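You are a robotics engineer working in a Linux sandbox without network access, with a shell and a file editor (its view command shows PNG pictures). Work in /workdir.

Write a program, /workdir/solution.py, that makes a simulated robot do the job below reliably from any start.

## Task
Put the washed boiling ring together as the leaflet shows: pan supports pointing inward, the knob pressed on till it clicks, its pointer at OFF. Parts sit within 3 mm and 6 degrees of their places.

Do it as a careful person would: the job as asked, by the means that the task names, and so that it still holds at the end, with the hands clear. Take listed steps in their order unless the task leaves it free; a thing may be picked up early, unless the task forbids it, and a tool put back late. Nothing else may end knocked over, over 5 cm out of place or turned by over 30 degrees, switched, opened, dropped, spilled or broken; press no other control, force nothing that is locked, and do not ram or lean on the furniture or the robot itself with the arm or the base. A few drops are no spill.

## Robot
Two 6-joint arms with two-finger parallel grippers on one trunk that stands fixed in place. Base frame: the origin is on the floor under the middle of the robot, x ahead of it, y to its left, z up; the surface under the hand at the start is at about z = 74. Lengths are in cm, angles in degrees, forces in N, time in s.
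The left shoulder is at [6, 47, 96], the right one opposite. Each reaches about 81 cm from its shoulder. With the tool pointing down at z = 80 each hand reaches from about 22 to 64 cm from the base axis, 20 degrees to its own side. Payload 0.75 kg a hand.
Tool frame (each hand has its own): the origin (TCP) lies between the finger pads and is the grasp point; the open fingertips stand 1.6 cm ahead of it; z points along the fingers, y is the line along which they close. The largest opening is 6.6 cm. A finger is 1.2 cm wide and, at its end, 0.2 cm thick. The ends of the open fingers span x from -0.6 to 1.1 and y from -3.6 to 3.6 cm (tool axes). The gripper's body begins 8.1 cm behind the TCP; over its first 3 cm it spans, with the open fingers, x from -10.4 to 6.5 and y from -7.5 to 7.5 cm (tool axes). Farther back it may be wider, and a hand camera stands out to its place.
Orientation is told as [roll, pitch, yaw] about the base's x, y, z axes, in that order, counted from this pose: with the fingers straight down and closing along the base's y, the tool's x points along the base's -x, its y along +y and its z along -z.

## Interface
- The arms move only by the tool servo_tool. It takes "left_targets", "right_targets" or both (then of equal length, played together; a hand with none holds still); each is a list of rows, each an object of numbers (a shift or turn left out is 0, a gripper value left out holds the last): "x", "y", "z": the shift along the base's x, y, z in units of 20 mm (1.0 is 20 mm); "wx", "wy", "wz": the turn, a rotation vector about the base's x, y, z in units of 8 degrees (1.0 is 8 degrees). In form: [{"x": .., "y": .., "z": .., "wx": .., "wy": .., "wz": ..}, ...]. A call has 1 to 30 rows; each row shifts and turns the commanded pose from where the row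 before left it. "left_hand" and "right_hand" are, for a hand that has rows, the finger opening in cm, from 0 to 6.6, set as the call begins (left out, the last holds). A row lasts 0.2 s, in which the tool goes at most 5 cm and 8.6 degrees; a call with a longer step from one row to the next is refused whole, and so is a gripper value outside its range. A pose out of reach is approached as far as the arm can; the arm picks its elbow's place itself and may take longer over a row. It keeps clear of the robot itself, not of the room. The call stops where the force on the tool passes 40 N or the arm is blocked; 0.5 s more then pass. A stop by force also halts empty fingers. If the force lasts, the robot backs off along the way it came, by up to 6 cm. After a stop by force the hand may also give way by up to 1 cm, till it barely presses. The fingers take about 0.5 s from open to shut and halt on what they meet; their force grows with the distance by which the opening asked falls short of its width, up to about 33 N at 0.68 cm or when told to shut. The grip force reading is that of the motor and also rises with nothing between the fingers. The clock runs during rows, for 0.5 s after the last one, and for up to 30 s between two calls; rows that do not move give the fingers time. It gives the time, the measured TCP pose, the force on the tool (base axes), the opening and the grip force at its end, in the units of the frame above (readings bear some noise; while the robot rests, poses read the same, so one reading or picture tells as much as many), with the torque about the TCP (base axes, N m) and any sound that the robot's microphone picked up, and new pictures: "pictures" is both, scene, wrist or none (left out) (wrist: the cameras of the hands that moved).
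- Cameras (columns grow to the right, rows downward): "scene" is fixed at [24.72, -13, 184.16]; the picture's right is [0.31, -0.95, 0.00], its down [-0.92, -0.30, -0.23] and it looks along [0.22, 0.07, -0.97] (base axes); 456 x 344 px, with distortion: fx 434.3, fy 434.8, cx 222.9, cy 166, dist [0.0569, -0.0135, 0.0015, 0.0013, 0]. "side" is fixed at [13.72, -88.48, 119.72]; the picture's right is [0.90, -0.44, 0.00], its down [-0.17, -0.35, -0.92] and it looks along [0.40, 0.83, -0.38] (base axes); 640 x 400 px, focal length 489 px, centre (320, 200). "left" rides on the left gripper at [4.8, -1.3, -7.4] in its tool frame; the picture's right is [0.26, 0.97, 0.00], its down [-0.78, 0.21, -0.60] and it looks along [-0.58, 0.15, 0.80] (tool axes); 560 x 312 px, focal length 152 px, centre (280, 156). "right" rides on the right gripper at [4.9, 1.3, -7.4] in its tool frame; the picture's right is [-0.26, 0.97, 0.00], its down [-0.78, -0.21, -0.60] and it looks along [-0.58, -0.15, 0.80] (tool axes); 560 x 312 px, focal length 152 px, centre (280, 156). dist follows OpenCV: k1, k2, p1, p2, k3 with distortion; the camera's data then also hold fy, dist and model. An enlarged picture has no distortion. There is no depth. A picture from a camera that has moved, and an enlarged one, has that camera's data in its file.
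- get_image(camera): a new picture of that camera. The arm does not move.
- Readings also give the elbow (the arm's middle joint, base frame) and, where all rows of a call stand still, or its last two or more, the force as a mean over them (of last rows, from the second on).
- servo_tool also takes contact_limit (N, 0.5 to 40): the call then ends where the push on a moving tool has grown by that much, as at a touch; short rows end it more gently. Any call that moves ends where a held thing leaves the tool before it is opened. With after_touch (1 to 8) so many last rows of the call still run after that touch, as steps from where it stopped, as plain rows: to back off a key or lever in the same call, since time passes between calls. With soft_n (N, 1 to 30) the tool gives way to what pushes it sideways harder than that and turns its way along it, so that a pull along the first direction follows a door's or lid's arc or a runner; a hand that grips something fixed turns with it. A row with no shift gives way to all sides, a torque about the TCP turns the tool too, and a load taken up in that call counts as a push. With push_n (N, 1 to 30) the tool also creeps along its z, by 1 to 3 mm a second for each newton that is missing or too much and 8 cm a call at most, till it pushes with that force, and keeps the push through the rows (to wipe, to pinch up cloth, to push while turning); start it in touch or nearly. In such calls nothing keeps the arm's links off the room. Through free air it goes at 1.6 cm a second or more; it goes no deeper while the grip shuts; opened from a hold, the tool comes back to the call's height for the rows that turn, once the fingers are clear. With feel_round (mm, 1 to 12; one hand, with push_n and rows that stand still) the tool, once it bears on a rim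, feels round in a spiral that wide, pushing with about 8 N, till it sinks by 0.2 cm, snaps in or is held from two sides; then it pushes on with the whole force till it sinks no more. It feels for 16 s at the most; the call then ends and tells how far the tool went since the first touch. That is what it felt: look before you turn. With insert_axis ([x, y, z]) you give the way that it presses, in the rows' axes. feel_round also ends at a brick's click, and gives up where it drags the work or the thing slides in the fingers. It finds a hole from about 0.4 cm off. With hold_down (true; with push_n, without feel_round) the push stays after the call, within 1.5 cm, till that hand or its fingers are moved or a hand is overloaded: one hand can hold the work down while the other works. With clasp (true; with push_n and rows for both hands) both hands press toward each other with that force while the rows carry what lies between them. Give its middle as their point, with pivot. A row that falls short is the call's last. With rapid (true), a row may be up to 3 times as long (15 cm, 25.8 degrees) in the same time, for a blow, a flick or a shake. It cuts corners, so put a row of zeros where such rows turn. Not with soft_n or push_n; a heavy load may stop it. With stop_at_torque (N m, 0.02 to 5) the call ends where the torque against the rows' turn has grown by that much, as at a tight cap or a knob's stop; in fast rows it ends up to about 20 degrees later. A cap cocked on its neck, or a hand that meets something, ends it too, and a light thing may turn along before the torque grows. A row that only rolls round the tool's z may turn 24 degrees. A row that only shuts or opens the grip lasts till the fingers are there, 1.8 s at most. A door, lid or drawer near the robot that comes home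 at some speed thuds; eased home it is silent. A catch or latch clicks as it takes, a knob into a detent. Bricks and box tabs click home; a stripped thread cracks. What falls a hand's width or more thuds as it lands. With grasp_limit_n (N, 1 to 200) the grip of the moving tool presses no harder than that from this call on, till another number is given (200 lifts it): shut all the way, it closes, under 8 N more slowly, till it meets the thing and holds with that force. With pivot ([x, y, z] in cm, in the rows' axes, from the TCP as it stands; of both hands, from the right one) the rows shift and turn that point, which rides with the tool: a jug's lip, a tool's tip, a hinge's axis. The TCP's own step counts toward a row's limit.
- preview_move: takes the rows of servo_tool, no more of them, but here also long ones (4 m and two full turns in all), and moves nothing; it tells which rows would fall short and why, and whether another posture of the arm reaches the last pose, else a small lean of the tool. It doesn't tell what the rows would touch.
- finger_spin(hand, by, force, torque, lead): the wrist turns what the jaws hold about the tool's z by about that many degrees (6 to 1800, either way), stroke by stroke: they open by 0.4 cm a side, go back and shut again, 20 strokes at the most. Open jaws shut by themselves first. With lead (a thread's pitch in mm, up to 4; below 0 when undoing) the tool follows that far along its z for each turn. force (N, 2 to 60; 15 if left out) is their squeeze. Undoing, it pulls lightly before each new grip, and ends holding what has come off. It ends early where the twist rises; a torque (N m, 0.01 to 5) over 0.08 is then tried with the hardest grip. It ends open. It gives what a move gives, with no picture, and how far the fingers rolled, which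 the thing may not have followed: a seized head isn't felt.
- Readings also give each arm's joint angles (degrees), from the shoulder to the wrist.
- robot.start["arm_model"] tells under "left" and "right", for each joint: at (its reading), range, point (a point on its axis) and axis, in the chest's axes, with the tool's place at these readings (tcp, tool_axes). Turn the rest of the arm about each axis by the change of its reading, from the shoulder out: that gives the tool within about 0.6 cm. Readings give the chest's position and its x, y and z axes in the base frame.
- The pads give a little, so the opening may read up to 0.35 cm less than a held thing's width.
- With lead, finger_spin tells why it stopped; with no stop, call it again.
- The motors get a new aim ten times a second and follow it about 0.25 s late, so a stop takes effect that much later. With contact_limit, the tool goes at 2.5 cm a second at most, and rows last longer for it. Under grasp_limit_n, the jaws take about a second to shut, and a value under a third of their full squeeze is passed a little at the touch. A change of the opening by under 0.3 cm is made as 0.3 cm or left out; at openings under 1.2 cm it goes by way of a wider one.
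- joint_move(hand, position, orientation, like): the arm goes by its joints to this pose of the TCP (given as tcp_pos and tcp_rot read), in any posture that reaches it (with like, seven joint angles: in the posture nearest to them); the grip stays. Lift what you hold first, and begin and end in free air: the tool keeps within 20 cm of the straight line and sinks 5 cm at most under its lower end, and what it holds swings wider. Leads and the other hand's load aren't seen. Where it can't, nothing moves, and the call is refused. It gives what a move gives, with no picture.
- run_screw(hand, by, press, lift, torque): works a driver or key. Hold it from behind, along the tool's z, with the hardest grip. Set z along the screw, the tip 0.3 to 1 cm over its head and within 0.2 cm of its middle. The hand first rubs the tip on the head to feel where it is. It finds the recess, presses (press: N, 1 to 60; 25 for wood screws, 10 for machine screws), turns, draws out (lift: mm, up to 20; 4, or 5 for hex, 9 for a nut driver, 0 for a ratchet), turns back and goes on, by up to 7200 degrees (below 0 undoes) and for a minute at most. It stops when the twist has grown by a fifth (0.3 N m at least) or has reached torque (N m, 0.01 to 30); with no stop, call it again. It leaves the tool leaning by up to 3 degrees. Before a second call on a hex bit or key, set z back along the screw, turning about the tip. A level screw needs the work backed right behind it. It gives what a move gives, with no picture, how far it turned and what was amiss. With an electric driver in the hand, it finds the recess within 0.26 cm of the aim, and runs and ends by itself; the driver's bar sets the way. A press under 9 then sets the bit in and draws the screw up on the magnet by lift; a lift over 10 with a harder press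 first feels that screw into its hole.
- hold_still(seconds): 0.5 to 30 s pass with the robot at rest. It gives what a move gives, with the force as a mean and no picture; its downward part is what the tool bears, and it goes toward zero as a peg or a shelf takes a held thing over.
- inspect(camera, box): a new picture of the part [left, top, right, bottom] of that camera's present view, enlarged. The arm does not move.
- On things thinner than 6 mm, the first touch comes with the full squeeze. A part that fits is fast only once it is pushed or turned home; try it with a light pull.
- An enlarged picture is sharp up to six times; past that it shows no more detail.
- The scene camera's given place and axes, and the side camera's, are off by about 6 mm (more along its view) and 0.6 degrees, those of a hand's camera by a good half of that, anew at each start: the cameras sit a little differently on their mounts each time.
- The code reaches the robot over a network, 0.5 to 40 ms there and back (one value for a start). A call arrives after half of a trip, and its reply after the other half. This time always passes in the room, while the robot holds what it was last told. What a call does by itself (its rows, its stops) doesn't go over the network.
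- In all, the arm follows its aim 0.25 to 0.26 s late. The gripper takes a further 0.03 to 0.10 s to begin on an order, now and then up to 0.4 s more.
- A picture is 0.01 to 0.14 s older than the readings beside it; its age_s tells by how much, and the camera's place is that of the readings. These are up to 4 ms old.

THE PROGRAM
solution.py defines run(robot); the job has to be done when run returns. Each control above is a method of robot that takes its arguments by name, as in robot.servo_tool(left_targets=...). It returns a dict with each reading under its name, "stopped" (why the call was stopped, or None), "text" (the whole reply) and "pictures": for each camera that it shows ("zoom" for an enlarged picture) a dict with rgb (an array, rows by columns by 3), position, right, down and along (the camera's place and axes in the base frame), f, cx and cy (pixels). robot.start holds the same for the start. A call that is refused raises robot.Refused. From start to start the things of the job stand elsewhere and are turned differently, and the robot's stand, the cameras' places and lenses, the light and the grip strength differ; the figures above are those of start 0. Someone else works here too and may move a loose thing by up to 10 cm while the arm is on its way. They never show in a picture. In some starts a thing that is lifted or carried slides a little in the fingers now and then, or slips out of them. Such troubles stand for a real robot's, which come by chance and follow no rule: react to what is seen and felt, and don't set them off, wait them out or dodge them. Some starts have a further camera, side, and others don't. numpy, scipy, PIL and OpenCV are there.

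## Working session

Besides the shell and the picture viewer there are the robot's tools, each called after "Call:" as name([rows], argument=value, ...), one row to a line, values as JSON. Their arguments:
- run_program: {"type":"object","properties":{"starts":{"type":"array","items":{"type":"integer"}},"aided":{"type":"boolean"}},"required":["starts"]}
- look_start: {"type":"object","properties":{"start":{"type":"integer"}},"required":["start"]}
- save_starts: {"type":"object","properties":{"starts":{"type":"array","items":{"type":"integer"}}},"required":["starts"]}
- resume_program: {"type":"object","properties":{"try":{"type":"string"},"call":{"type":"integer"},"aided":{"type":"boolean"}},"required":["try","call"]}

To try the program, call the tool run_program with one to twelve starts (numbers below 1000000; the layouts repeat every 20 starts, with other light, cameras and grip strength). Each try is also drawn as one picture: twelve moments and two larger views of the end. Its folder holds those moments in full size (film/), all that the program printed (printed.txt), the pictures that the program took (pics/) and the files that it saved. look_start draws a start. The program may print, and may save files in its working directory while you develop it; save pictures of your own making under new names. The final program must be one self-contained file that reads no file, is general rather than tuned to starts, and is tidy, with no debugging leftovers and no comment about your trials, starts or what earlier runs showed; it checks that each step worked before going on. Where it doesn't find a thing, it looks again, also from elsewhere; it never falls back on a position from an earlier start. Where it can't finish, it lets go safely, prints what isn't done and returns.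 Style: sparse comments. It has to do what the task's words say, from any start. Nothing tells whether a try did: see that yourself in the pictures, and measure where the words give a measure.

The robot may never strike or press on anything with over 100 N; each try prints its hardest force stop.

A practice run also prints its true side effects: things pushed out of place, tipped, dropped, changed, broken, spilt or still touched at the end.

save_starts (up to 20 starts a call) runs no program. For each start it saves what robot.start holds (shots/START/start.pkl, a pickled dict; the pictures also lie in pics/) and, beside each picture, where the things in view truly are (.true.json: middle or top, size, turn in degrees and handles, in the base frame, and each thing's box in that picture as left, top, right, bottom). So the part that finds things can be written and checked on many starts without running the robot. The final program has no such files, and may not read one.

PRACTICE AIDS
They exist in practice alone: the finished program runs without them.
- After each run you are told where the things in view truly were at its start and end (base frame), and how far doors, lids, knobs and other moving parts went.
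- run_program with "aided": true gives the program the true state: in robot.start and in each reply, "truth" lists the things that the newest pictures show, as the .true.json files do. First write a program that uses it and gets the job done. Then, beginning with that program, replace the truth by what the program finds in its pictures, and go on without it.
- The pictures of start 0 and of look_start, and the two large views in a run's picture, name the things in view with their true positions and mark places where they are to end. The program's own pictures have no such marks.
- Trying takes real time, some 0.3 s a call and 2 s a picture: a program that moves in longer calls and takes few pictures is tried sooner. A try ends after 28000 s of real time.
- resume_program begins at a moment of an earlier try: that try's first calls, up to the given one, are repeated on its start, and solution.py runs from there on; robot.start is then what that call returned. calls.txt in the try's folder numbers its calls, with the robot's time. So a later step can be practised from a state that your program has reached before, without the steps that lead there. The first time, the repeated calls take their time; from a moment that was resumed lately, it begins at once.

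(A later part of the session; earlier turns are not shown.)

```bash
cd /workdir; cat src/g_plan.py
```

```text
# ---------------------------------------------------------------- planning

BACK = pose([0, 0, -3.5])
DETOUR = 1.5
STRENGTH = 15.1
TURNS = np.array([pose(yaw=a) for a in range(0, 360, 10)])
Move = namedtuple('Move', 'cost planner hand grip turn end final')

# A support that is out of reach square on is pinched askew; the closing fingers turn it straight.
SKEWS = np.array(box((-20, -10, 0, 10, 20), (0,), range(-45, 46, 15)))
SLANTS = np.array([pose(rot=turn(skew * DEG)) for skew in SKEWS])
SLANT_COST = 2.5 + norm(SKEWS / [10, 1, 15]) ** 2 / 3


class Part:
    """seat: its pose on the body once it is put on; failed: hands and grips with which moving it went wrong;
    sure: whether it is known to be there; level: whether it rests on table or deck in a known way."""

    def __init__(self, kind, place, sure=True, level=True):
        self.kind, self.pose, self.sure, self.level, self.seat, self.failed = kind, place, sure, level, None, []


STAND = Part(Kind('stand', [], [lump(70, 82.3, half=(17.5, 70))], is_round=False), np.eye(4))


def corners(part, place=None):
    return apply(part.pose if place is None else place, part.kind.points)


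def alike(a, b, shift=2., angle=30):
    """Whether two parts are of one kind and lie in about the same way."""
    axes = slice(2 * a.kind.is_round, 3)
    return (a.kind is b.kind and norm(apply(a.pose, a.kind.middle) - apply(b.pose, a.kind.middle)) < shift
            and norm((a.pose - b.pose)[:3, axes].T).max() < angle * DEG)


def placed(parts, shift):
    return [Part(p.kind, shift @ p.pose) for p in parts]


def moved(balls, T):
    centres = balls[:, :3] @ np.swapaxes(T[..., :3, :3], -1, -2) + T[..., None, :3, 3]
    return np.concatenate([centres, balls[:, 3:] + 0 * centres[..., :1]], -1)


def arm_balls(hand, tips, gap):
    """Balls that cover hand and forearm; the first eight lie on the fingers' ends."""
    q = joints(hand, tips @ inv(TIPS))[0]
    elbow = shoulder(hand) + turn(q[..., :1] * UP) @ turn(q[..., 1:2] * AXES[1]) @ [UPPER_ARM[0], 0, UPPER_ARM[1]]
    balls = moved(hand_balls(gap), tips)
    elbow = np.concatenate([elbow, 4 + 0 * elbow[..., :1]], -1)[..., None, :]
    return np.concatenate([balls, balls[..., -1:, :] + np.c_[[.2, .4, .6]] * (elbow - balls[..., -1:, :])], -2)


def clearance(balls, parts):
    """How near any of the balls (..., n, 4) comes to the parts, 6 cm at most."""
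    least = np.full(balls.shape[:-1], 6.)
    for part in parts:
        near = norm(balls[..., :3] - apply(part.pose, part.kind.middle)) - balls[..., 3] < part.kind.radius + 6
        for T, half, radius in part.kind.lumps if near.any() else ():
            p = abs(apply(inv(part.pose @ T), balls[near][:, :3])) - half
            plan = norm(p[:, :2].clip(0)) + p[:, :2].max(1).clip(None, 0) - radius
            p = np.c_[plan, p[:, 2]]
            least[near] = np.minimum(least[near], norm(p.clip(0)) + p.max(1).clip(None, 0) - balls[near][:, 3])
    return least.min(-1)


def gap_between(a, b):
    return min(clearance(moved(a.kind.balls, a.pose), [b]), clearance(moved(b.kind.balls, b.pose), [a]))


def borne(part, others, table):
    """Whether the part could stay as it is: it leans on other things, or the table bears it under its middle."""
    points = apply(part.pose, edge_points([(part.kind.shapes, ALONE)], 99 * UP, lambda _: .5)[0])
    low = points[:, 2].min()
    feet = (points[points[:, 2] < low + .7] - apply(part.pose, part.kind.middle))[:, :2]
    stands = low < table + .9 and (feet @ np.transpose(circle(0, 0, 1, 24))).max(0).min() > -1
    return low > table - .9 and (stands or clearance(np.pad(points, ((0, 0), (0, 1))), others) < 1)


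def burden(hand, tips, weight):
    """The moment on the shoulder in N m; beyond its STRENGTH it can hold the arm, but hardly lift it."""
    q = joints(hand, tips @ inv(TIPS))[0]
    pitches = np.cumsum(q[..., [1, 2, 4]], -1) + [np.arctan2(*UPPER_ARM), 0, 0]
    return np.sin(pitches) @ [8, 5.1, 1.6] + weight * norm(tips[..., :2, 3] - shoulder(hand)[:2]) / 100


def strain(hand, tips, weight):
    """What a pose costs the arm: grows toward the end of its reach, its strength and its wrist's range."""
    q, margin = joints(hand, tips @ inv(TIPS))
    q = q / DEG
    slack = np.stack([(margin - .5) / 1.2, (q[..., 4] - 14) / 6, (118 - q[..., 4]) / 6,
                      (105 - abs(q[..., 3])) / 15, (168 - abs(q[..., 5])) / 5], -1)
    return (np.where(slack.min(-1) > 0, np.exp(-slack.clip(0)) @ [2, 1, 1, 1, 1], np.inf) + (q[..., 5] / 300) ** 2
            + .5 * np.exp((burden(hand, tips, weight) - STRENGTH) / .3))


def in_reach(hand, tips, spare=.3, weight=0., limit=np.inf):
    """The pose, drawn toward the shoulder till the arm has reach to spare and its burden is under the limit."""
    tips = tips.copy()
    inward = (shoulder(hand) - tips[:3, 3] + 21 * tips[:3, 2]) * [1, 1, 0]
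    for _ in range(150):
        if joints(hand, tips @ inv(TIPS))[1] > spare and burden(hand, tips, weight) < limit:
            break
        tips[:3, 3] += .2 * inward / norm(inward)
    return tips


def lookout(tips):
    """The pose, leaning no more than lets the hand's camera see what lies far below the fingers."""
    lean = np.arctan2(-tips[2, 0], -tips[2, 2])
    return tips @ pose(rot=turn([0, max(0, lean - 38 * DEG), 0]))


def viewpoints(point):
    """A hand, and three poses from which its camera looks at the point, their lines of sight not in one plane."""
    found = []
    for hand in SIDE:
        toward = point - shoulder(hand)
        for lean, sway, roll in box((0, 15, 30, 45), (-20, 0, 20), (-50, 0, 50)):
            tips = (pose(point, yaw=np.arctan2(toward[1], toward[0]) / DEG)
                    @ pose(rot=turn([sway * DEG, -lean * DEG, 0]) @ turn(roll * DEG * UP) @ TOOL_DOWN)
                    @ pose([0, 0, -10]))
            near = in_reach(hand, tips, 2)
            cost = min(strain(hand, near, 0), 9) + norm((near - tips)[:3, 3]) + np.hypot(lean, sway) / 30
            found.append((cost, hand, near, apply(near, (4.4, 0, -8.9)) - point))
    stations = []
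    for _ in range(3):
        _, hand, tips, ray = min(found, key=lambda f: f[0] - min(norm(f[3]), 8) / 3)
        found = [(*f[:3], f[3] - ray * (ray @ f[3]) / (ray @ ray + 1e-9)) for f in found if f[1] == hand]
        stations.append(tips)
    return hand, stations


def inboard(points, area):
    """How far inside the area the points lie."""
    return -(points[..., :2] @ area[:, :2].T + area[:, 2]).max(-1)


def over_deck(points, body):
    return (abs(apply(inv(body), points[..., :3])[..., :2] + [3, 0]) < [15, 12]).all((-2, -1))


def cells(points):
    return (2 * (points[..., :2] + 100)).clip(0, 399).astype(np.int32)


def disc(radius):
    return cv2.getStructuringElement(cv2.MORPH_ELLIPSE, (2 * radius + 1,) * 2)


def relief(parts, table):
    """A height map of the table and the parts, indexed by cells."""
    ground = np.full((400, 400), table, np.float32)
    for points in [apply(part.pose, cloud) for part in parts for cloud in part.kind.clouds]:
        top = cv2.fillConvexPoly(0 * ground, cv2.convexHull(cells(points)), float(points[:, 2].max()))
        ground = np.maximum(ground, top)
    return ground.transpose()


def curves(start, end, draws):
    """For each draw, poses from start to end; it tells how the way bends, and when and which way round it turns."""
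    swing = Rotation.from_matrix(end[:3, :3] @ start[:3, :3].T)
    twist = wrap(2 * np.arctan2(*swing.as_quat()[2:]) / DEG) * DEG
    tip = (Rotation.from_rotvec(-twist * UP) * swing).as_rotvec()
    s, way, d = np.linspace(0, 1, 36)[:, None], (end - start)[:3, 3], draws[:, None]
    t, twist = s ** np.exp(d[..., 4:5].clip(-2, 2) / 2), twist - 2 * np.pi * np.sign(twist) * (abs(d[..., 5:]) > .8)
    poses = np.tile(start, (len(draws), len(s), 1, 1))
    poses[..., :3, :3] = turn(t * twist * UP) @ turn(t * tip) @ start[:3, :3]
    poses[..., :3, 3] += s * way
    poses[..., :2, 3] += s * (1 - s) * ((1 - s) * d[..., :2] + s * d[..., 2:4]) * (15 + norm(way))
    return poses


def low_route(arm, goal, others, body, area):
    """Joint angles that take the load above the goal, as low and as far inboard as may be, in case it slips."""
    kind, start, table = arm.load.kind, arm.tips(), body[2, 3] + TABLE
    ground = relief(others + [STAND], table)
    grounds = np.array([cv2.dilate(ground, disc(2 * radius + 4)) for radius in range(6)])
    filling = np.vstack([kind.balls * [k, k, 1, 1] for k in ((1, .6, .2) if kind.is_round else (1,))])
    rng, best, path = np.random.RandomState(0), np.zeros(6), None
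    for count, width in ((400, 1.5), (150, .6), (150, .3)):
        draws = best + rng.randn(count, 6) * np.linspace(0, width, count)[:, None] ** .5
        tips = curves(start @ arm.held, goal @ arm.held, draws) @ inv(arm.held)
        balls = np.concatenate([moved(filling, tips @ arm.held), arm_balls(arm.hand, tips, arm.gap())], -2)
        z, radius = balls[..., 2], balls[..., 3]
        under = grounds[(radius.round().astype(int), *np.moveaxis(cells(balls), -1, 0))]
        height = tips[..., 2, 3] + (under + np.where(radius > 0, radius + 1.5, 2.2) - z).max(-1)
        height[:, 0], height[:, -1] = height[:, 0].clip(start[2, 3]), height[:, -1].clip(goal[2, 3])
        tips[..., 2, 3] = height = grey_closing(grey_dilation(height, (1, 3)), (1, 7))

        load, (q, margin) = moved(kind.balls, tips @ arm.held), joints(arm.hand, tips @ inv(TIPS))
        fall = load[..., 2].min(-1) - table + TABLE * over_deck(load, body)
        risk = fall ** 1.5 * (1 + 2.5 * np.exp(-inboard(load, area).min(-1) / 4))
        risk += 4 * strain(arm.hand, tips, kind.weight).clip(0, 20)
        turning = abs(np.diff(q, axis=1)).max(-1)
        length = np.maximum(norm(np.diff(tips[..., :3, 3], axis=1)), 10 * turning)
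        rise = np.diff(height, prepend=start[2, 3])
        excess = (burden(arm.hand, tips, kind.weight) - arm.strength + .2).clip(0)
        length[:, -1] += height[:, -1] - goal[2, 3]
        cost = (risk * np.c_[rise[:, 0], length] + 600 * excess * rise.clip(0)).sum(1)
        within = (margin > .1) & (q[..., 4] > 8 * DEG) & ((q > LIMITS[0] + 2 * DEG) & (q < LIMITS[1] - 2 * DEG)).all(-1)
        cost[~within.all(1) | (turning.max(1) > 25 * DEG)] = np.inf
        if np.isfinite(cost.min()):
            best, path = draws[cost.argmin()], q[cost.argmin()]
    return path


def tipped(kind, places):
    """The tilt of these places, unless the part stays so when it is let go."""
    return np.arccos(places[..., 2, 2].clip(-1, 1)) / DEG * (kind is not SUPPORT)


def free_spots(part, others, body, area):
    """Places on the deck, or on the table within the area, where the part may be let go for a while."""
    kind, rng = part.kind, np.random.RandomState(0)
    rests = kind.rests[:1] if tilt_of(part.pose) < 45 else kind.rests
    count = min(400 * len(rests), 5000) if kind.is_round else 5000
    spots = np.array([pose([x, y, body[2, 3]], yaw=a) @ rests[i % len(rests)]
                      for i, (x, y, a) in enumerate(rng.uniform([28, -33, 0], [60, 33, 360], (count, 3)))])
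    on_deck, falls = over_deck(moved(kind.balls, spots), body), tipped(kind, spots) > 1
    spots[:, 2, 3] += TABLE * ~on_deck + .5 * falls
    balls = moved(kind.balls, spots)
    inside = inboard(balls, area).min(1) > 1 + 2 * falls
    room = np.minimum(clearance(balls + [0, 0, 1.6, 0], others),
                      clearance(balls, [p for p in others if p.kind is not BODY]))
    return spots[np.where(on_deck, ~falls, inside) & (room > 1.4 + falls)][:25 * len(rests) if kind.is_round else 1500]


class Planner:
    """Works out by which hands, grips and stops on the way a part gets to one of the seats."""

    def __init__(self, part, seats, parts, body, area):
        self.part, self.kind, self.seats, self.body, self.area = part, part.kind, np.array(seats), body, area
        self.others = [p for p in parts if p is not part]
        self.holds = [(hand, grip) for hand in SIDE
                      for grip in part.kind.grips + part.kind.steep * int(tilt_of(part.pose) > 55)]
        self.turns = TURNS if part.kind.is_round else TURNS[:1]
        self.extra = np.array([grip.cost + sum(h == hand and norm(change(g.tips, grip.tips)[3:]) < 20 * DEG
                                               for h, g in part.failed) for hand, grip in self.holds])

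    def handling(self, hand, grip, places, bottom, seating):
        """What it costs to take or leave the part at each of these places with this hand and grip."""
        tips, table = pose(.35 * (seating and self.kind.ledge) * UP) @ places @ grip.tips, self.body[2, 3] + TABLE
        rise = self.kind.entry - self.kind.seat + 1.5 if seating else 3
        balls = hand_balls(grip.gap)
        low = tips[:, 2, 3:] + tips[:, 2, :3] @ balls[:, :3].T - balls[:, 3]
        good = np.flatnonzero((low[:, :8].min(1) > bottom) & (low[:, 8:].min(1) > table - .2) & (tips[:, 2, 2] < 0))
        cost = np.full(len(places), np.inf)
        if len(good):
            stages = np.stack([tips[good], tips[good] @ BACK, pose(rise * UP) @ tips[good]])
            cost[good] = (strain(hand, stages.reshape(-1, 4, 4), self.kind.weight).reshape(3, -1).max(0)
                          + (np.arccos(-tips[good, 2, 2].clip(-1)) / (50 * DEG)) ** 3)
            stages, good = stages[:, np.isfinite(cost[good])], good[np.isfinite(cost[good])]
        if len(good):
            balls = arm_balls(hand, stages.reshape(-1, 4, 4), grip.gap)
            ends, rest = balls[:, :8], balls[:, 8:]
            room = np.min([clearance(rest, self.others + [STAND]), (rest @ [0, 0, 1, -1]).min(1) - table + .5,
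                           clearance(ends, [p for p in self.others if p.seat is None]) + .2], 0).reshape(3, -1).min(0)
            cost[good] += np.where(room > .3, 2.5 * np.exp(-(room.clip(0) - .3) / .6), np.inf)
            if not seating:
                cost[good] += 4 * (clearance(ends, self.others).reshape(3, -1).min(0) < .1)
        return cost

    def costs(self, holds, places, seating=False):
        """By hold, place and turn of the part about its own axis."""
        turned = (places[:, None] @ self.turns).reshape(-1, 4, 4)
        bottom = moved(self.kind.balls, turned)[..., 2].min(1)
        cost = [self.handling(*hold, turned, bottom, seating) for hold in holds]
        return np.reshape(cost, (len(holds), len(places), len(self.turns)))

    @cached_property
    def relays(self):
        """Spots for a stop on the way, what each hold costs there, and what it costs to go on from each."""
        spots = free_spots(self.part, self.others, self.body, self.area)
        stays = self.costs(self.holds, spots)
        stays += 1.5 * np.exp(-inboard(spots[:, :3, 3], self.area) / 6)[:, None]
        stay, tilt = stays.min(2), tipped(self.kind, spots)
        onward = direct = self.costs(self.holds, self.seats, True).min((1, 2))
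        for _ in range(2):
            worth = np.where(tilt > 1, 5 + (tilt / 25) ** 2, (stay + (self.extra + onward)[:, None]).min(0) + DETOUR)
            onward = np.minimum(direct, (stay + worth).min(1, initial=np.inf))
        return spots, stays, worth

    @cached_property
    def takes(self):
        """For each hold: what it costs to take the part, and the turn of the part that the hand aims at."""
        found, bottom = [], corners(self.part)[:, 2].min()
        for (hand, grip), extra in zip(self.holds, self.extra):
            cost, turns = self.handling(hand, grip, self.part.pose @ self.turns, bottom, False), self.turns
            if np.isinf(cost.min()) and self.kind is SUPPORT and grip.width < 1 and tilt_of(self.part.pose) < 10:
                turns = pose(grip.tips[:3, 3]) @ SLANTS @ pose(-grip.tips[:3, 3])
                wide = Grip(grip.tips, grip.width, OPEN)
                cost = self.handling(hand, wide, self.part.pose @ turns, bottom, False) + SLANT_COST
            found.append((cost.min() + extra, turns[cost.argmin()]))
        return found

    def refuge(self, hold, home):
        """Where the part is best laid down from this hold: at home, else on a free spot not far off."""
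        places = np.vstack([[home], free_spots(self.part, self.others, self.body, self.area)[:300]])
        far = norm((places - home)[:, :3, 3])
        cost = self.costs([hold], places)[0] + (DETOUR * (far > 0) + far / 20 + tipped(self.kind, places) / 10)[:, None]
        j, k = np.unravel_index(cost.argmin(), cost.shape)
        return places[j] @ self.turns[k]

    def move(self, relay, hold=None):
        """The best next move: with any hand and grip, or on with the hold that the part is in."""
        holds, takes = ([hold], [(0, ALONE)]) if hold else (self.holds, self.takes)
        places, puts = self.seats, self.costs(holds, self.seats, True)
        if relay:
            spots, stays, worth = self.relays
            stays = self.costs(holds, spots) if hold else stays
            places, puts = np.vstack([places, spots]), np.hstack([puts, stays + worth[:, None]])
        total = np.array([cost for cost, _ in takes])[:, None, None] + puts
        i, j, k = np.unravel_index(total.argmin(), total.shape)
        return Move(total.min(), self, *holds[i], takes[i][1], places[j] @ self.turns[k], j < len(self.seats))


def best_move(planners, hold=None):
    """The cheapest move of any of these parts; stops on the way are weighed only where the direct way is dear."""
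    for relay in (False, True):
        move = min((planner.move(relay, hold) for planner in planners), key=lambda m: m.cost)
        if move.cost < (np.inf if relay else DETOUR + .5):
            return move
    raise Trouble(f'no grip brings the {planners[0].kind.name} to its seat')
```

```bash
cd /workdir; cat src/i_job.py
```

```text
# ---------------------------------------------------------------- the job

ORDER = STACK + [SUPPORT] * 4 + [KNOB]
GUIDES = {LARGE: HEAD, SMALL: HEAD, CAP: SMALL}
TOP = 74.
OFFSET_SPREAD = np.array([1.2, .5, .5, 3, 2, 3]) * DEG
BODY_SPREAD = np.array([1.5, 1.5, .3, DEG])
DRIFT = np.r_[[.05 * DEG] * 6, .02, .02, .005, .05 * DEG]


def lacking(parts):
    """The kinds of the parts that aren't among these, in the leaflet's order."""
    kinds = [p.kind for p in parts]
    return [kind for i, kind in enumerate(ORDER) if ORDER[:i].count(kind) >= kinds.count(kind)]


class Job:
    """Keeps track of the parts, and of how far the arms' readings and the body's place may be off."""

    def __init__(self, robot):
        self.robot = robot
        self.arms = {hand: Arm(robot, hand) for hand in SIDE}
        self.cov = np.diag(np.r_[OFFSET_SPREAD, OFFSET_SPREAD, BODY_SPREAD] ** 2)
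        self.body = self.body_in_scene = self.area = self.limit = None
        self.parts, self.calibrated = [], set()

    def table(self):
        return self.body.pose[2, 3] + TABLE if self.body else TOP

    def seated(self):
        return [p for p in self.parts if p.seat is not None]

    def undone(self):
        return lacking(self.seated())

    def missing(self):
        return lacking([p for p in self.parts if p.sure])

    def shift_body(self, place):
        self.body.pose = place
        for part in self.seated():
            part.pose = place @ part.seat

    # ---- seeing

    def screens(self, arm, without):
        """All else that may stand in the hand camera's way."""
        eye = inv(arm.camera())
        things = [(p.kind.shapes, inv(arm.mount) @ arm.held if p is arm.load else eye @ p.pose)
                  for p in self.parts if p.sure and p not in without]
        return [arm.fingers()] + [(shapes, T) for shapes, T in things if norm(T[:3, 3]) < 45]

    def observe(self, arm, pictures, group, place, doubts):
        """Fits things whose place has these doubts; what is seen also corrects the offsets and the body's place."""
        index, on_body = np.r_[np.arange(6) + 6 * (arm.hand == 'right'), 12:16], group[0] is self.body

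        def predict(d):
            camera = forward(arm.hand, arm.angles() + d[:6])[0] @ TIPS @ arm.mount
            return inv(camera) @ (place @ pose(d[6:9], yaw=d[9] / DEG) if on_body else pose(d[8] * UP) @ place)

        guess, H = predict(np.zeros(10)), np.zeros((6, 16))
        H[:, index] = np.transpose([change(guess, predict(d)) / 1e-4 for d in np.eye(10) * 1e-4])
        self.cov[index, index] += DRIFT ** 2
        cov = H @ self.cov @ H.T + carried(spread(.1, .25), inv(arm.tips()) @ place)
        fit = best_fit(pictures, [(p.kind.shapes, p.seat if on_body else ALONE) for p in group], guess,
                       [cov + doubt for doubt in doubts], self.screens(arm, group))
        if fit.match < (.4 if on_body and fit.count > 300 else .5) or fit.count < 20:
            raise Trouble(f'the {group[0].kind.name} is not where it was')
        gain = self.cov @ H.T @ fit.prior
        d = gain @ change(guess, fit.pose)
        self.cov -= gain @ (np.linalg.inv(fit.prior) - fit.cov) @ gain.T
        for i, each in enumerate(self.arms.values()):
            each.offsets = each.offsets + d[6 * i:6 * i + 6]
        for part in self.parts[1:]:
            part.pose = pose(d[14] * UP) @ part.pose
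        self.shift_body(self.body.pose @ pose(d[12:15], yaw=d[15] / DEG))
        return arm.camera() @ fit.pose

    def see_body(self, arm, pictures):
        return self.observe(arm, pictures, self.seated(), self.body.pose, [0])

    def see_part(self, arm, part, doubt):
        pictures = arm.look(corners(part))
        doubts = [part.kind.doubt(part.pose, cov) for cov in (doubt, spread([1.5, 1.5, .3], 3, 15))]
        part.pose = self.observe(arm, pictures, [part], part.pose, doubts)
        part.level &= tilt_of(part.pose) < 5

    def apart(self, arm, pictures, body, front):
        """The pictures without the edges of the body and what sits on it, unless the front thing hides them."""
        behind = [(p.kind.shapes, inv(arm.camera()) @ body @ p.seat) for p in self.seated()]
        return [p.without(behind, [arm.fingers(), front]) for p in pictures]

    def see_load(self, arm, pictures, body=None, fresh=False):
        """Finds the load in the hand; unless it is freshly taken, only a clearly better fit counts as a slide."""
        kind, guess = arm.load.kind, inv(arm.mount) @ arm.held
        if body is not None:
            pictures = self.apart(arm, pictures, body, (kind.shapes, guess))
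        covs = [carried(spread([shift, shift / 3, shift], [tilt / 3, tilt], tilt / 3), pose([0, 0, .5]) @ arm.held)
                for shift, tilt in ((.15, 2) if fresh else (.04, .4), (.4, 6))]
        fit = best_fit(pictures, [(kind.shapes, ALONE)], guess, covs, [arm.fingers()], 2 * fresh)
        if fit.match < .45 or fit.count < 15:
            raise Trouble(f'the {kind.name} is not in the hand as it was')
        held = arm.mount @ fit.pose
        arm.held = held @ pose(yaw=-yaw_of(inv(arm.held) @ held) if kind.is_round else 0)

    def sight(self, arm, seat):
        """Looks at body and load; gives the seat's place."""
        pictures = arm.look(np.vstack([corners(arm.load, T) for T in (arm.tips() @ arm.held, self.body.pose @ seat)]))
        body = self.see_body(arm, pictures)
        self.see_load(arm, pictures, body)
        return body @ seat

    def check(self, arm, part, seat):
        """Looks whether a part that was let go at this seat sits in it."""
        kind, part.pose = part.kind, self.body.pose @ seat
        pictures = arm.look(corners(part))
        body = self.see_body(arm, pictures)
        guess = inv(arm.camera()) @ body @ seat
        covs = [kind.doubt(seat, cov) for cov in (spread(.12, 1, 2), spread([.6, .6, .6], 6, 8))]
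        fit = best_fit(self.apart(arm, pictures, body, (kind.shapes, guess)), [(kind.shapes, ALONE)], guess, covs,
                       self.screens(arm, [part]))
        if fit.match < .45:
            raise Trouble(f'the {kind.name} is not where it was put')
        miss = change(guess, fit.pose)
        part.pose = self.body.pose @ seat @ nudge(miss)
        foot = apply(nudge(miss), kind.points[kind.points[:, 2] == 0])
        if norm(miss[:2]) < .5 and abs(foot[:, 2]).max() < .5 and norm(miss[3:]) < 7 * DEG:
            part.seat = seat @ pose([*miss[:2] * kind.is_round, 0])
        else:
            raise Trouble(f'the {kind.name} does not sit in its seat')

    def calibrate(self, arm):
        """Looks at the body from three sides, and finds the fingertips in these pictures."""
        toward = self.body.pose[:3, 3] - shoulder(arm.hand)
        bearing, views, found = np.arctan2(toward[1], toward[0]) / DEG, [], []
        fingers = inv(arm.mount)
        for swing, lean, roll, back in ((0, 10, 0, 12), (25, 30, 40, 8), (-25, 25, -40, 6)):
            T = (pose(self.body.pose[:3, 3] + 13 * UP, yaw=bearing + swing)
                 @ pose([-back, 0, 0], turn([0, -lean * DEG, 0]) @ turn(UP * roll * DEG) @ TOOL_DOWN))
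            self.travel(arm, in_reach(arm.hand, T, 2), OPEN)
            pictures = arm.look(apply(arm.tips(), box((-1, 1), (-4, 4), (-3, 0))))
            views.append((arm.reply, pictures))
            found.append(change(fingers, Fit(pictures, [(finger_shapes(OPEN), ALONE)], fingers,
                                             carried(spread([.25, .25, .45], .3), fingers)).pose))
        arm.mount = inv(fingers @ nudge(np.median(found, 0)))
        try:
            for arm.reply, pictures in views:
                self.see_body(arm, pictures)
        finally:
            arm.reply = views[-1][0]
        self.calibrated.add(arm)
        self.park(arm)

    def views(self):
        """Views from above: by the fixed camera, then by the hands' cameras."""
        for arm in self.arms.values():
            self.park(arm)
        yield Survey(overhead(self.robot, 'scene', TOP)), True
        for hand in SIDE:
            for x, y in ((34, 26), (46, 34), (36, 0)):
                arm = self.take_turn(hand)
                self.travel(arm, pose([x, y * SIDE[hand], self.table() + 24], TOOL_DOWN), OPEN)
                arm.reply = self.robot.hold_still(seconds=.5)
                yield Survey(overhead(self.robot, hand, self.table(), arm.camera())), False

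    def find_body(self, survey, fixed):
        """Takes the body's place from a view, and brings the fixed camera's view in line with the hands' cameras."""
        place = survey.body(TOP, self.seated()[1:])
        if place is not None and self.body is None:
            self.body = Part(BODY, pose([*place[:2, 3], TOP - TABLE], yaw=yaw_of(place)))
            self.body.seat, self.parts = ALONE, [self.body]
        if place is not None and fixed:
            shift = ALONE if self.body_in_scene is None else inv(self.body_in_scene) @ place
            if self.body_in_scene is None or norm(shift[:2, 3]) > .8 or abs(yaw_of(shift)) > 2:
                self.shift_body(self.body.pose @ pose([*shift[:2, 3], 0], yaw=yaw_of(shift)))
                self.cov[12:, 12:] += np.diag(np.array([.5, .5, 0, DEG]) ** 2)
                self.body_in_scene = place
        for arm in self.arms.values():
            if self.body and arm not in self.calibrated:
                self.calibrate(arm)
        if fixed and self.body_in_scene is not None:
            survey.correct(self.body.pose @ inv(self.body_in_scene))

    def examine(self, kind, guesses):
        """Looks at a place from three sides; the part is taken as found if one of the guessed poses is borne out."""
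        hand, stations = viewpoints(apply(guesses[0], kind.middle))
        arm, views = self.take_turn(hand), []
        self.parts.append(Part(kind, guesses[0], sure=False))
        for tips in stations:
            self.travel(arm, tips, OPEN)
            pictures = arm.look(np.vstack([apply(T, kind.points) for T in guesses]))
            with suppress(Trouble):
                body = self.see_body(arm, pictures)
                pictures = self.apart(arm, pictures, body, (kind.shapes, inv(arm.camera()) @ guesses[0]))
            views.append((pictures, arm.camera(), self.screens(arm, [])))
        results = [(evidence, Part(kind, T, level=False)) for evidence, match, T in
                   (cross_check(kind, guess, views) for guess in guesses) if match > .55 and evidence > 30]
        known = [p for p in self.parts if p.sure]
        results = [(evidence, part) for evidence, part in results
                   if borne(part, known, self.table()) and not any(alike(part, p, 1.5, 20) for p in known)]
        if not results:
            return False
        part = max(results, key=lambda r: r[0])[1]
        part.failed = [hold for p in self.parts if alike(p, part) for hold in p.failed]
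        self.parts.append(part)
        if kind is self.undone()[0] and kind is not KNOB:
            for seat in self.free_seats(kind):
                if alike(part, Part(kind, self.body.pose @ seat), .7, 7):
                    with suppress(Trouble):
                        self.check(arm, part, seat)
        return True

    def search(self, survey, kind):
        """Examines the likeliest places: near where such a part was lost, else upright among the other parts."""
        known = [p for p in self.parts if p.sure]
        lost = [p for p in self.parts if p.kind is kind and not p.sure]

        def away(T, place):
            return norm(apply(T, kind.middle) - apply(place, kind.middle))

        def promise(guess):
            score, T = guess
            return score - min(away(T, p.pose) for p in lost or known) / 80 - .25 * (not lost and tilt_of(T) > 10)

        guesses = [T for score, T in sorted(survey.anyhow(kind, known, self.limit), key=promise)[::-1] if score > .6]
        for _ in range(2 + self.missing().count(kind)):
            if guesses and kind in self.missing():
                found = self.examine(kind, [T for T in guesses if away(T, guesses[0]) < 7][:24])
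                guesses = [T for T in guesses if away(T, self.parts[-1].pose if found else guesses[0]) > 4]

    def survey(self):
        """Finds the body and the loose parts, looking from elsewhere while any is missing."""
        for survey, fixed in self.views():
            if fixed or self.body is None:
                self.find_body(survey, fixed)
            if self.body is None:
                continue
            if self.area is None:
                self.parts += survey.parts(ORDER, self.body)
                plan = np.vstack([corners(p)[:, :2] for p in self.parts])
                self.area, self.limit = ConvexHull(plan).equations, plan[:, 0].max() + 4
            elif fixed:
                for part in self.parts:
                    if part.sure and part.seat is None:
                        part.sure = survey.confirms(part, [p for p in self.parts if p.sure])
            for kind in dict.fromkeys(self.missing()):
                self.search(survey, kind)
            if not self.missing():
                break
        self.parts = [p for p in self.parts if p.sure]
        if self.body is None:
            raise Trouble('the body of the boiling ring is not to be seen')

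    # ---- moving

    def travel(self, arm, goal, gap=None):
        """Goes up, then across to a place above the goal, high enough to clear everything."""
        others, table = [p for p in self.parts if p is not arm.load], self.table()
        path = low_route(arm, goal, others, self.body.pose, self.area) if arm.load else None
        if path is not None:
            arm.line(forward(arm.hand, path[0])[0] @ TIPS, 1.)
            return arm.follow(path[1:], 1.5)

        def balls(tips):
            load = [moved(arm.load.kind.balls, tips @ arm.held)] if arm.load else []
            return np.concatenate([arm_balls(arm.hand, tips, wide) for wide in (1, OPEN)] + load, -2)

        def lowest(tips):
            return (balls(tips) @ [0, 0, 1, -1]).min() - table

        def raised(tips, level, *limits):
            return in_reach(arm.hand, pose(max(0, level - lowest(tips)) * UP) @ tips, 1.5, *limits)

        def clear(tips):
            return clearance(balls(tips), others).min() > 3 and lowest(tips) > 10

        ends = []
        for level in np.arange(11.6, 32, 1.5):
            start = raised(arm.tips(), level, arm.weight(), arm.strength)
            ends.append(raised(goal, level))
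            a, b = arm.solve(start), arm.solve(ends[-1])
            path = np.linspace(a, b, int(abs(b - a).max() / DEG / 3) + 2)
            if clear(np.array([forward(arm.hand, q)[0] @ TIPS for q in path])):
                break
        if norm(change(arm.tips(), start)) > .3:
            arm.line(start, 1.5 if arm.load else 2.)
        arm.follow(path[1:], 2. if arm.load else 4., gap)
        end = next(filter(clear, ends), ends[-1])
        if norm((arm.tips() - end)[:3, 3]) > 1.2:
            arm.line(end)
        if norm((arm.tips() - end)[:2, 3]) > 3:
            raise Trouble(f'the {arm.hand} hand did not get to where it was sent')

    def park(self, arm):
        goal = pose([20, 50 * SIDE[arm.hand], 106], TOOL_DOWN)
        if norm(change(arm.tips(), goal)) > 6:
            self.travel(arm, goal)

    def take_turn(self, hand):
        """The arm of this hand, once the other is out of its way."""
        for arm in self.arms.values():
            if arm.hand != hand:
                self.park(arm)
        return self.arms[hand]

    def take(self, arm, part, move):
        """Picks the part up; false if it lies too far from where the move was planned for."""
        grip, planned = move.grip, Part(part.kind, part.pose)
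        askew = not part.kind.is_round and not np.allclose(move.turn, ALONE)
        arm.wide = OPEN if askew else grip.gap

        def goal():
            return part.pose @ move.turn @ grip.tips

        self.travel(arm, lookout(goal()) @ BACK, arm.wide)
        self.see_part(arm, part, spread([.7, .7, .15], .5, 5) if part.level else spread(.4, 2.5))
        if alike(planned, part, 1.5, 8):
            self.travel(arm, goal() @ BACK)
            arm.line(goal() @ BACK)
            self.see_part(arm, part, spread([.25, .25, .2], .8 if part.level else 1.5, 2))
        if not alike(planned, part, 1.8, 10):
            return False
        arm.line(goal() @ pose([0, 0, -1.8]), 1.)
        arm.settle(goal() @ pose([0, 0, -1.8]), within=(.15, .3), tries=3)
        arm.line(pose(.15 * UP) @ goal(), .7)
        arm.settle(goal(), within=(.12, .12), tries=4)
        if norm((arm.tips() - goal())[:3, 3]) > .6:
            raise Trouble(f'the fingers did not get to the {part.kind.name}')
        arm.grip(0)
        if not grip.width - .4 < arm.gap() < grip.width + .3 or arm.empty():
            arm.grip(arm.wide)
            raise Trouble(f'the fingers did not shut on the {part.kind.name}')
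        arm.load, arm.source = part, part.pose @ move.turn
        arm.held = inv(arm.tips()) @ arm.source
        arm.held[1, 3] -= apply(arm.held, grip.tips[:3, 3])[1]
        self.lift(arm)
        self.see_load(arm, arm.look(corners(part, arm.tips() @ arm.held)), fresh=True)
        return True

    def lift(self, arm):
        """Lifts the load; one that is too heavy at this reach is first slid nearer, where there is room."""
        kind, tips = arm.load.kind, arm.tips()
        if arm.burden() > arm.strength:
            near = in_reach(arm.hand, tips, weight=kind.weight, limit=arm.strength - .4)
            there = Part(kind, near @ inv(tips) @ arm.source)
            if all(gap_between(there, p) > .5 for p in self.parts if p is not arm.load):
                arm.line(pose(.5 * UP) @ near, .5, touching=True)
                arm.source = there.pose
        arm.line(pose(3 * UP) @ arm.tips(), .7)

    def put_on(self, arm, seat, grip):
        """Lowers the load into its seat, feeling for the way in where it catches; false once it has left the grip."""
        kind = arm.load.kind
        guide = [p.seat for p in self.seated() if p.kind is GUIDES.get(kind)]
        aim = pose([*guide[0][:2, 3], 0]) @ seat if guide else seat

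        def tips(height):
            return goal @ pose((height - kind.seat) * UP) @ inv(arm.held)

        def offset():
            return (inv(goal) @ arm.tips() @ arm.held)[:3, 3] + kind.seat * UP

        goal = self.body.pose @ aim
        self.travel(arm, tips(kind.entry + 2))
        goal = self.sight(arm, aim)
        for attempt in range(5):
            if arm.slid(grip, 2):
                return False
            arm.line(tips(kind.entry + 1.2), 1.5)
            goal = self.sight(arm, aim)
            arm.settle(tips(kind.entry), arm.held[:3, 3], .5, (.1, .25), 4)
            goal = self.sight(arm, aim)
            if not arm.settle(tips(kind.entry), arm.held[:3, 3], .45, (.05, .28)) and attempt < 2:
                continue
            arm.heard, held, end = '', arm.held, max(kind.let_go(arm.held), kind.seat)
            level = end if kind.ledge else max(end - .1, kind.entry - .8)
            arm.dip(arm.held[:3, 3], goal[2, 3] - kind.seat + level, .6 if kind.ledge else .9)
            if end + .1 < offset()[2] < kind.entry - .3 and not kind.ledge:
                arm.line(tips(end - .2), .4, touching=True)
            if kind is KNOB and offset()[2] < end + .5:
                arm.push_home()
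            goal = self.sight(arm, aim)
            # Feeling round shifts what lies loose under a guide, and turns a support in the fingers.
            if offset()[2] > end + .3 and not kind.ledge and (attempt > 1 or not (guide or kind is SUPPORT)):
                arm.feel()
                self.cov[12:, 12:] += np.diag(np.array([.15, .15, 0, .5 * DEG]) ** 2)
                if kind is KNOB and offset()[2] < end + .5:
                    arm.push_home()
                goal = self.sight(arm, aim)
            centred = end < kind.entry - .4 or norm(offset()[:2]) < .12 + .03 * attempt
            if arm.clicked() if kind is KNOB else centred and offset()[2] < end + .3:
                return True
            # A support that has caught on the socket's rim tips toward where the room is.
            lean = (inv(held) @ arm.held)[:2, 2]
            if kind is SUPPORT and norm(lean) > .8 * DEG and norm(offset()[:2]) < .3:
                aim = aim @ pose([*.2 * lean / norm(lean), 0])
        raise Trouble(f'the {kind.name} does not go into its seat')

    def lay_down(self, arm, place):
        def miss():
            return (arm.tips() @ arm.held - place)[:3, 3]

        if norm(miss() * [2, 2, 1]) > 3 or norm(change(place, arm.tips() @ arm.held)[3:]) > 15 * DEG:
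            above = pose(2 * UP) @ place @ inv(arm.held)
            self.travel(arm, above)
            arm.line(above)
            with suppress(Trouble):
                self.see_load(arm, arm.look(corners(arm.load, arm.tips() @ arm.held)))
            arm.settle(place @ inv(arm.held), arm.held[:3, 3], .7, (.3, .3), 3)
        if norm(miss()) > 3.5:
            raise Trouble(f'the {arm.load.kind.name} did not get to where it was to be laid')
        with suppress(Trouble):
            arm.dip(arm.held[:3, 3], place[2, 3] - .2)
        arm.load.pose, arm.load.level = pose([*miss()[:2], 0]) @ place, True
        arm.load.sure &= tilt_of(place) < 8
        arm.release()

    def free_seats(self, kind):
        if kind is SUPPORT:
            free = [S for S in SOCKETS if all(norm((p.seat - S)[:3, 3]) > 2 for p in self.seated())]
            return [S for S in free if S[0, 3] > 0] or free
        return [pose(STEM + kind.seat * UP, yaw=90) if kind is KNOB else pose(kind.seat * UP)]

    def move_one(self, kind):
        """Brings a part of this kind to its seat, or to a stop on the way."""
        seats = [self.body.pose @ S for S in self.free_seats(kind)]
        planners = [Planner(p, seats, self.parts, self.body.pose, self.area)
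                    for p in self.parts if p.kind is kind and p.seat is None]
        if not planners:
            raise Trouble(f'the {kind.name} is not to be seen')
        move = best_move(planners)
        part, arm, body = move.planner.part, self.take_turn(move.hand), self.body.pose
        try:
            if not self.take(arm, part, move):
                return
            for _ in range(3):
                if arm.slid(move.grip):
                    move = best_move([move.planner], arm.hold())
                if not move.final:
                    return self.lay_down(arm, pose((self.body.pose - body)[2, 3] * UP) @ move.end)
                seat = inv(body) @ move.end
                if self.put_on(arm, seat, move.grip):
                    arm.release()
                    return self.check(arm, part, seat)
            raise Trouble(f'the {kind.name} keeps sliding in the fingers')
        except Trouble:
            part.sure = False
            raise
        finally:
            if part.seat is None and move.final:
                part.failed.append((move.hand, move.grip))

    def recover(self):
        """Lays down what a hand still holds, and draws the hands back."""
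        for arm in self.arms.values():
            if arm.load and not arm.empty():
                place = arm.source
                if norm((arm.tips() @ arm.held - place)[:2, 3]) > 1.5:
                    place = Planner(arm.load, [], self.parts, self.body.pose, self.area).refuge(arm.hold(), place)
                self.lay_down(arm, place)
            elif arm.load:
                arm.load.pose = arm.tips() @ arm.held
            arm.load = None
            back = arm.tips() @ BACK
            if back[2, 3] < self.table() + 22 and clearance(arm_balls(arm.hand, back, OPEN), [STAND]) > 1:
                arm.line(back, .8)

    def assemble(self):
        setbacks, sure = 0, False
        while self.undone() and setbacks < 10:
            before = len(self.undone())
            try:
                if not sure:
                    self.recover()
                    self.survey()
                    setbacks += 3 * bool(self.missing())
                if self.undone():
                    self.move_one(self.undone()[0])
                sure = all(p.sure for p in self.parts)
            except (Trouble, self.robot.Refused) as trouble:
                print(f'Looking again: {trouble}.')
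                sure = False
            setbacks = 0 if len(self.undone()) < before else setbacks + 1
        with suppress(Trouble, self.robot.Refused):
            self.recover()
            for arm in self.arms.values():
                self.park(arm)


def run(robot):
    job = Job(robot)
    job.assemble()
    if job.undone():
        print('Not put on:', ', '.join(kind.name for kind in job.undone()))
    else:
        print('The boiling ring is put together.')
```

```bash
cd /workdir; cat src/e_kin.py src/f_arm.py; cat dev/st.py dev/x8.py dev/x10.py dev/cfg.py dev/eng.py
```

```text
# ---------------------------------------------------------------- kinematics

UPPER_ARM, FOREARM, HAND = np.array([5.96, 30.]), 30., 19.98
SIDE = {'left': 1, 'right': -1}
LIMITS = np.array([[-175, -104, 2, -175, -105, -175], [175, 70, 178, 175, 126, 175]]) * DEG
AXES = np.array([UP, [0, 1, 0], [0, 1, 0], UP, [0, 1, 0], UP])


def shoulder(hand):
    return np.array([6., 47. * SIDE[hand], 96.])


def forward(hand, q):
    """The tool's pose and its Jacobian (base axes); every joint counts right-handed."""
    links = [0 * UP, 0 * UP, [UPPER_ARM[0], 0, UPPER_ARM[1]], FOREARM * UP, 0 * UP, 0 * UP]
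    T, points, axes = pose(shoulder(hand)), [], []
    for link, axis, angle in zip(links, AXES, q):
        T = T @ pose(link, turn(axis * angle))
        points.append(T[:3, 3])
        axes.append(T[:3, :3] @ axis)
    T = T @ pose(HAND * UP)
    return T, np.c_[np.cross(axes, T[:3, 3] - points), axes].T


def joints(hand, T):
    """Joint angles for tool poses (..., 4, 4), and how many cm the wrist could go farther."""
    wrist = T[..., :3, 3] - HAND * T[..., :3, 2] - shoulder(hand)
    upper, lean = norm(UPPER_ARM), np.arctan2(*UPPER_ARM)
    r, z, d = norm(wrist[..., :2]), wrist[..., 2], norm(wrist)
    bend = np.arccos(np.clip((d * d - upper ** 2 - FOREARM ** 2) / (2 * upper * FOREARM), -1, 1))
    q0 = np.arctan2(wrist[..., 1], wrist[..., 0])
    q1 = np.arctan2(r, z) - np.arctan2(FOREARM * np.sin(bend), upper + FOREARM * np.cos(bend)) - lean
    q2 = bend + lean
    arm = turn(q0[..., None] * UP) @ turn((q1 + q2)[..., None] * AXES[1])
    M = np.swapaxes(arm, -1, -2) @ T[..., :3, :3]
    q = np.stack([q0, q1, q2, np.arctan2(M[..., 1, 2], M[..., 0, 2]), np.arccos(M[..., 2, 2].clip(-1, 1)),
                  np.arctan2(M[..., 2, 1], -M[..., 2, 0])], -1)
    lowest = LIMITS[1, 1] + lean
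    low = FOREARM - np.hypot(r - upper * np.sin(lowest), z - upper * np.cos(lowest))
    return q, np.where(np.arctan2(r, z) > lowest, low, upper + FOREARM - d)



# ---------------------------------------------------------------- the arms

PLAY = np.array([.15, .8, .35, .08, .08, .1]) * DEG
SAG = np.array([0, -.9, -.6, 0, 0, 0]) * DEG


def droop(q):
    """What the aim has to add because the shoulder gives the more, the farther the arm reaches out."""
    return -1.25 * DEG * np.sin(q[1] + np.arctan2(*UPPER_ARM)) * np.eye(6)[1]


class Trouble(Exception):
    """A step didn't work out."""


class Arm:
    """Moves the fingertips by joint angles, making up for the joints' offsets and for their friction."""

    def __init__(self, robot, hand):
        self.robot, self.hand, self.reply = robot, hand, robot.start
        self.offsets, self.bias = np.zeros(6), SAG.copy()
        self.aim = self.read() + self.bias
        self.mount = inv(self.tips()) @ self.picture().camera
        self.wide, self.heard, self.strength = OPEN, '', STRENGTH
        self.load = self.held = self.source = None

    def read(self):
        rot = Rotation.from_euler('xyz', self.reply[self.hand + '_tcp_rot'], degrees=True).as_matrix()
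        return joints(self.hand, pose(self.reply[self.hand + '_tcp_pos'], rot @ TOOL_DOWN))[0]

    def angles(self):
        return self.read() + self.offsets

    def tips(self):
        return forward(self.hand, self.angles())[0] @ TIPS

    def gap(self):
        return self.reply[self.hand + '_finger_gap']

    def empty(self):
        return self.gap() < .04

    def weight(self):
        return self.load.kind.weight if self.load else 0

    def burden(self):
        return burden(self.hand, self.tips(), self.weight())

    def hold(self):
        return self.hand, Grip(inv(self.held), self.gap(), self.wide)

    def slid(self, grip, leeway=1):
        """Whether the load is no longer held by this grip."""
        slide = change(grip.tips, inv(self.held)) / leeway
        return norm(slide[:3]) > .8 or norm(slide[3:]) > 5 * DEG

    def camera(self):
        return self.tips() @ self.mount

    def picture(self):
        return Picture(self.robot.get_image(camera=self.hand)['pictures'][self.hand])

    def look(self, *groups):
        """The hand's view, with an enlargement of each group of points."""
        self.reply = self.robot.hold_still(seconds=.5)
        whole = self.picture()
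        pictures = [whole]
        for points in groups:
            uv = whole.pixel(apply(inv(self.camera()), points)).clip(0, whole.size)
            span = whole.size * np.clip(((np.ptp(uv, axis=0) + 24) / whole.size).max(), .25, .62)
            corner = ((uv.min(0) + uv.max(0) - span) / 2).clip(0, whole.size - span)
            frame = [int(a) for a in np.r_[corner, corner + span]]
            pictures.append(Picture(self.robot.inspect(camera=self.hand, box=frame)['pictures']['zoom']))
        return pictures

    def fingers(self):
        return finger_shapes(self.gap()), inv(self.mount)

    def solve(self, tips):
        return joints(self.hand, tips @ inv(TIPS))[0]

    def send(self, aims, speed=3., gap=None, **options):
        rows = []
        for aim in aims:
            A, B = forward(self.hand, self.aim)[0], forward(self.hand, aim)[0]
            swing = Rotation.from_matrix(B[:3, :3] @ A[:3, :3].T).as_rotvec() / DEG
            step = np.r_[(B - A)[:3, 3] / 2, swing / 8]
            count = int(max(norm(step[:3]) * 2 / speed, norm(step[3:]))) + 1
            rows += [dict(zip(('x', 'y', 'z', 'wx', 'wy', 'wz'), map(float, step / count)))] * count
            self.aim = aim
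        if gap is not None:
            options[self.hand + '_hand'] = float(gap)
        for i in range(0, len(rows), 30):
            self.reply = self.robot.servo_tool(**{self.hand + '_targets': rows[i:i + 30]}, **options)
            self.heard += str(self.reply.get('heard', ''))
            if self.reply['stopped']:
                if 'force' in self.reply['stopped'] and self.burden() > self.strength - .8:
                    self.strength -= .3
                self.aim = self.read() + self.bias
                raise Trouble(f"the {self.hand} arm stopped: {self.reply['stopped']}")

    def follow(self, path, speed=3., gap=None, touching=False):
        """Goes through these joint angles; a joint that turns back first has its play taken up."""
        start = last = self.read()
        aims, slack, way = [], self.aim - start - self.bias, np.zeros(6)
        for goal in np.array(path) - self.offsets:
            if goal[4] < min(5 * DEG, start[4] - DEG) or abs(goal - last)[[3, 5]].max() > 75 * DEG:
                raise Trouble(f'the {self.hand} wrist would flip over')
            moving = abs(goal - last) > np.where(slack * (goal - last) < 0, .03 * DEG + .15 * PLAY, .02 * DEG)
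            way = np.where(moving, np.sign(goal - last), way)
            slack = np.where(moving, way * PLAY, slack)
            if not aims:
                aims.append(last + self.bias + slack)
            last = np.where(moving, goal, last)
            aims.append(last + self.bias + slack + droop(last) - droop(start))
        self.send(aims + aims[-1:], speed, gap)
        if not touching:
            now = self.read()
            lag = self.aim - now
            bias = np.where(abs(now - start) > .2 * DEG, lag - way * PLAY, np.clip(self.bias, lag - PLAY, lag + PLAY))
            # A row that falls short leaves the robot's own aim behind this one.
            self.bias = bias.clip(SAG - 1.5 * DEG, SAG + 1.5 * DEG)
            self.aim = self.aim + self.bias - bias

    def line(self, goal, speed=2., touching=False):
        """Goes straight to the goal, as far as the reach allows."""
        start = self.tips()
        step = change(start, goal)
        count = int(max(norm(step[:3]) / 1.5, norm(step[3:]) / (5 * DEG))) + 1
        self.follow([self.solve(in_reach(self.hand, start @ nudge(step * (i + 1) / count))) for i in range(count)],
                    speed, touching=touching)

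    def grip(self, gap):
        self.send([self.aim] * 4, gap=gap)

    def release(self):
        """Opens by stages, so that the load settles without being dragged, and draws back."""
        self.send([self.read() + self.bias])
        for gap in (self.gap() + .35, self.gap() + .9, self.wide):
            self.grip(min(gap, self.wide))
        self.load = None
        self.line(pose(.5 * UP) @ self.tips() @ BACK, .8)

    def shifted(self, aim, shift):
        return joints(self.hand, pose(shift) @ forward(self.hand, aim)[0])[0]

    def feel(self):
        """Feels round for the way in; where the call doesn't end by itself, its push is taken off again."""
        with suppress(Trouble):
            self.send([self.aim] * 5, push_n=8, feel_round=3, insert_axis=[0, 0, -1])
            at_ease = self.read() + self.bias
            self.aim = self.shifted(at_ease, -1.2 * UP)
            self.send([at_ease])

    def clicked(self):
        return 'snap' in self.heard or 'click' in self.heard

    def push_home(self):
        """Pushes down by small steps, giving way sideways, until it clicks; then takes the push off."""
        start = self.aim
        for _ in range(24):
            force = np.array(self.reply[self.hand + '_force'])
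            if self.clicked() or norm(force) > 37:
                break
            self.send([self.shifted(self.aim, [*.01 * force[:2], -.25 if force[2] < 26 else -.12])] * 3)
        self.send([start], .4)

    def trim(self, goal, point):
        """Joint angles that bring this point of the hand to its goal, sparing the joints with much play."""
        q, now = self.angles(), self.tips()
        tool, J = forward(self.hand, q)
        J[:3] += np.cross(J[3:].T, apply(now, point) - tool[:3, 3]).T
        miss = np.r_[apply(goal, point) - apply(now, point), now[:3, :3] @ change(now, goal)[3:]]
        weight = 1 / np.array([.015, .015, .06, .7 * DEG, .7 * DEG, .7 * DEG])
        A = np.vstack([J * weight[:, None], np.diag(1 / (np.array([1, .15, .3, .4, .6, .6]) * DEG))])
        return q + np.linalg.lstsq(A, np.r_[miss * weight, np.zeros(6)], rcond=None)[0]

    def swing(self, point):
        """How this point of the hand moves for each radian of the shoulder's lifting joint."""
        return np.cross(forward(self.hand, self.angles())[1][3:, 1], apply(self.tips(), point) - shoulder(self.hand))

    def settle(self, goal, point=(0, 0, 0), above=0., within=(.07, .15), tries=10):
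        """Brings this point of the hand onto the arc on which the shoulder alone lowers it to its goal."""
        for attempt in range(tries + 1):
            way = self.swing(point)
            height = (apply(self.tips(), point) - apply(goal, point))[2] - above
            aim = pose(way / way[2] * (above + (height if abs(height) < within[1] else 0))) @ goal
            miss = apply(aim, point) - apply(self.tips(), point)
            far = norm(miss) > .5 or norm(change(aim, self.tips())[3:]) > 1.5 * DEG
            if not far and norm(miss) < within[0] * (1 + attempt / 5):
                return True
            if attempt < tries:
                self.follow([self.solve(aim) if far else self.trim(aim, point)], speed=1.)
        return False

    def dip(self, point, level, beyond=.8):
        """Lowers this point of the hand to a level by the shoulder alone, which keeps it on its course."""
        start, rate = self.angles(), np.eye(6)[1] / self.swing(point)[2]
        step = (level - apply(self.tips(), point)[2]) * rate
        self.follow([start + step * t for t in (.33, .67, 1)], touching=True)
        for _ in range(3):
            short = min(apply(self.tips(), point)[2] - level, beyond, .45)
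            if short > .12:
                self.send([self.aim - short * rate] * 2)
                beyond -= short
# usage: st.py run call -> writes dev/state.py with the Job state saved at that call
import sys,pickle,glob
NS=pickle.load(open(glob.glob(f'/workdir/runs/{sys.argv[1]}')[0]+'/notes.pkl','rb'))
S=[N for N in NS if N['call']==-1]
if len(sys.argv)<3: print([N['at'] for N in S])
else: open('/workdir/dev/state.py','w').write('BLOB='+repr([N for N in S if N['at']==int(sys.argv[2])][-1]['state'])+'\n')
def _main(R):
    J=restore(R,BLOB); J.survey=lambda f=J.survey,n=[0]:(n.append(1),f() if len(n)>2 else None); J.assemble()
    print('Not put on',[k.name for k in J.undone()])
# deliberate drops at random points of the carry
def _main(R):
    rng=np.random.RandomState(int(abs(_B[0][0,3]*1000+_B[0][1,3]*77))+SEED); left={k:n for k,n in DROPS.items()}
    J=Job(R); tr=J.travel
    def travel(arm,goal,gap=None):
        k=arm.load.kind if arm.load else None
        if not left.get(k) or not arm.load.sure or not arm.load.level: return tr(arm,goal,gap)
        f=arm.follow
        def follow(path,speed=3.,gap=None,touching=False):
            if len(path)==35:
                left[k]-=1; u=rng.uniform(*SPAN); f(path[:max(1,int(u*len(path)))],speed); T=inv(J.body.pose)@arm.tips()@arm.held
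                arm.grip(min(6.6,arm.gap()+1.6)); arm.line(arm.tips()@BACK); arm.grip(0); raise Trouble(f'DROP {k.name} at {_v(T[:3,3],0)}')
            f(path,speed,gap,touching)
        arm.follow=follow
        try: tr(arm,goal,gap)
        finally: arm.follow=f
    J.travel=travel; J.assemble(); print('Not put on',[k.name for k in J.undone()])
SEED=5; SPAN=(.35,.95); DROPS={HEAD:1,LARGE:1,RING:1,SMALL:1,CAP:2,SUPPORT:2,KNOB:1}
import os,sys
for f in sorted(os.listdir('/workdir/src')):
    if f.endswith('.py'): exec(compile(open('/workdir/src/'+f).read(),f,'exec'))
from lg import *
np.set_printoptions(precision=2,suppress=True,linewidth=170)
def overlay(pic,things,T,screens=(),col=(0,255,0),im=None,sc=1,sp=3):
    if im is None: im=cv2.resize(pic.rgb,None,fx=sc,fy=sc,interpolation=cv2.INTER_CUBIC)
    for _,P,n in samples([pic],things,T,list(screens),sp):
        for u,v in (pic.pixel(apply(T,P))+.5)*sc: im[min(int(v),im.shape[0]-1),min(int(u),im.shape[1]-1)]=col
    return im
def tcp(r,h): return pose(r[h+'_tcp_pos'],Rotation.from_euler('xyz',r[h+'_tcp_rot'],degrees=True).as_matrix()@TOOL_DOWN)
def fmt(s): return np.r_[s[:3],s[3:]/DEG]
```

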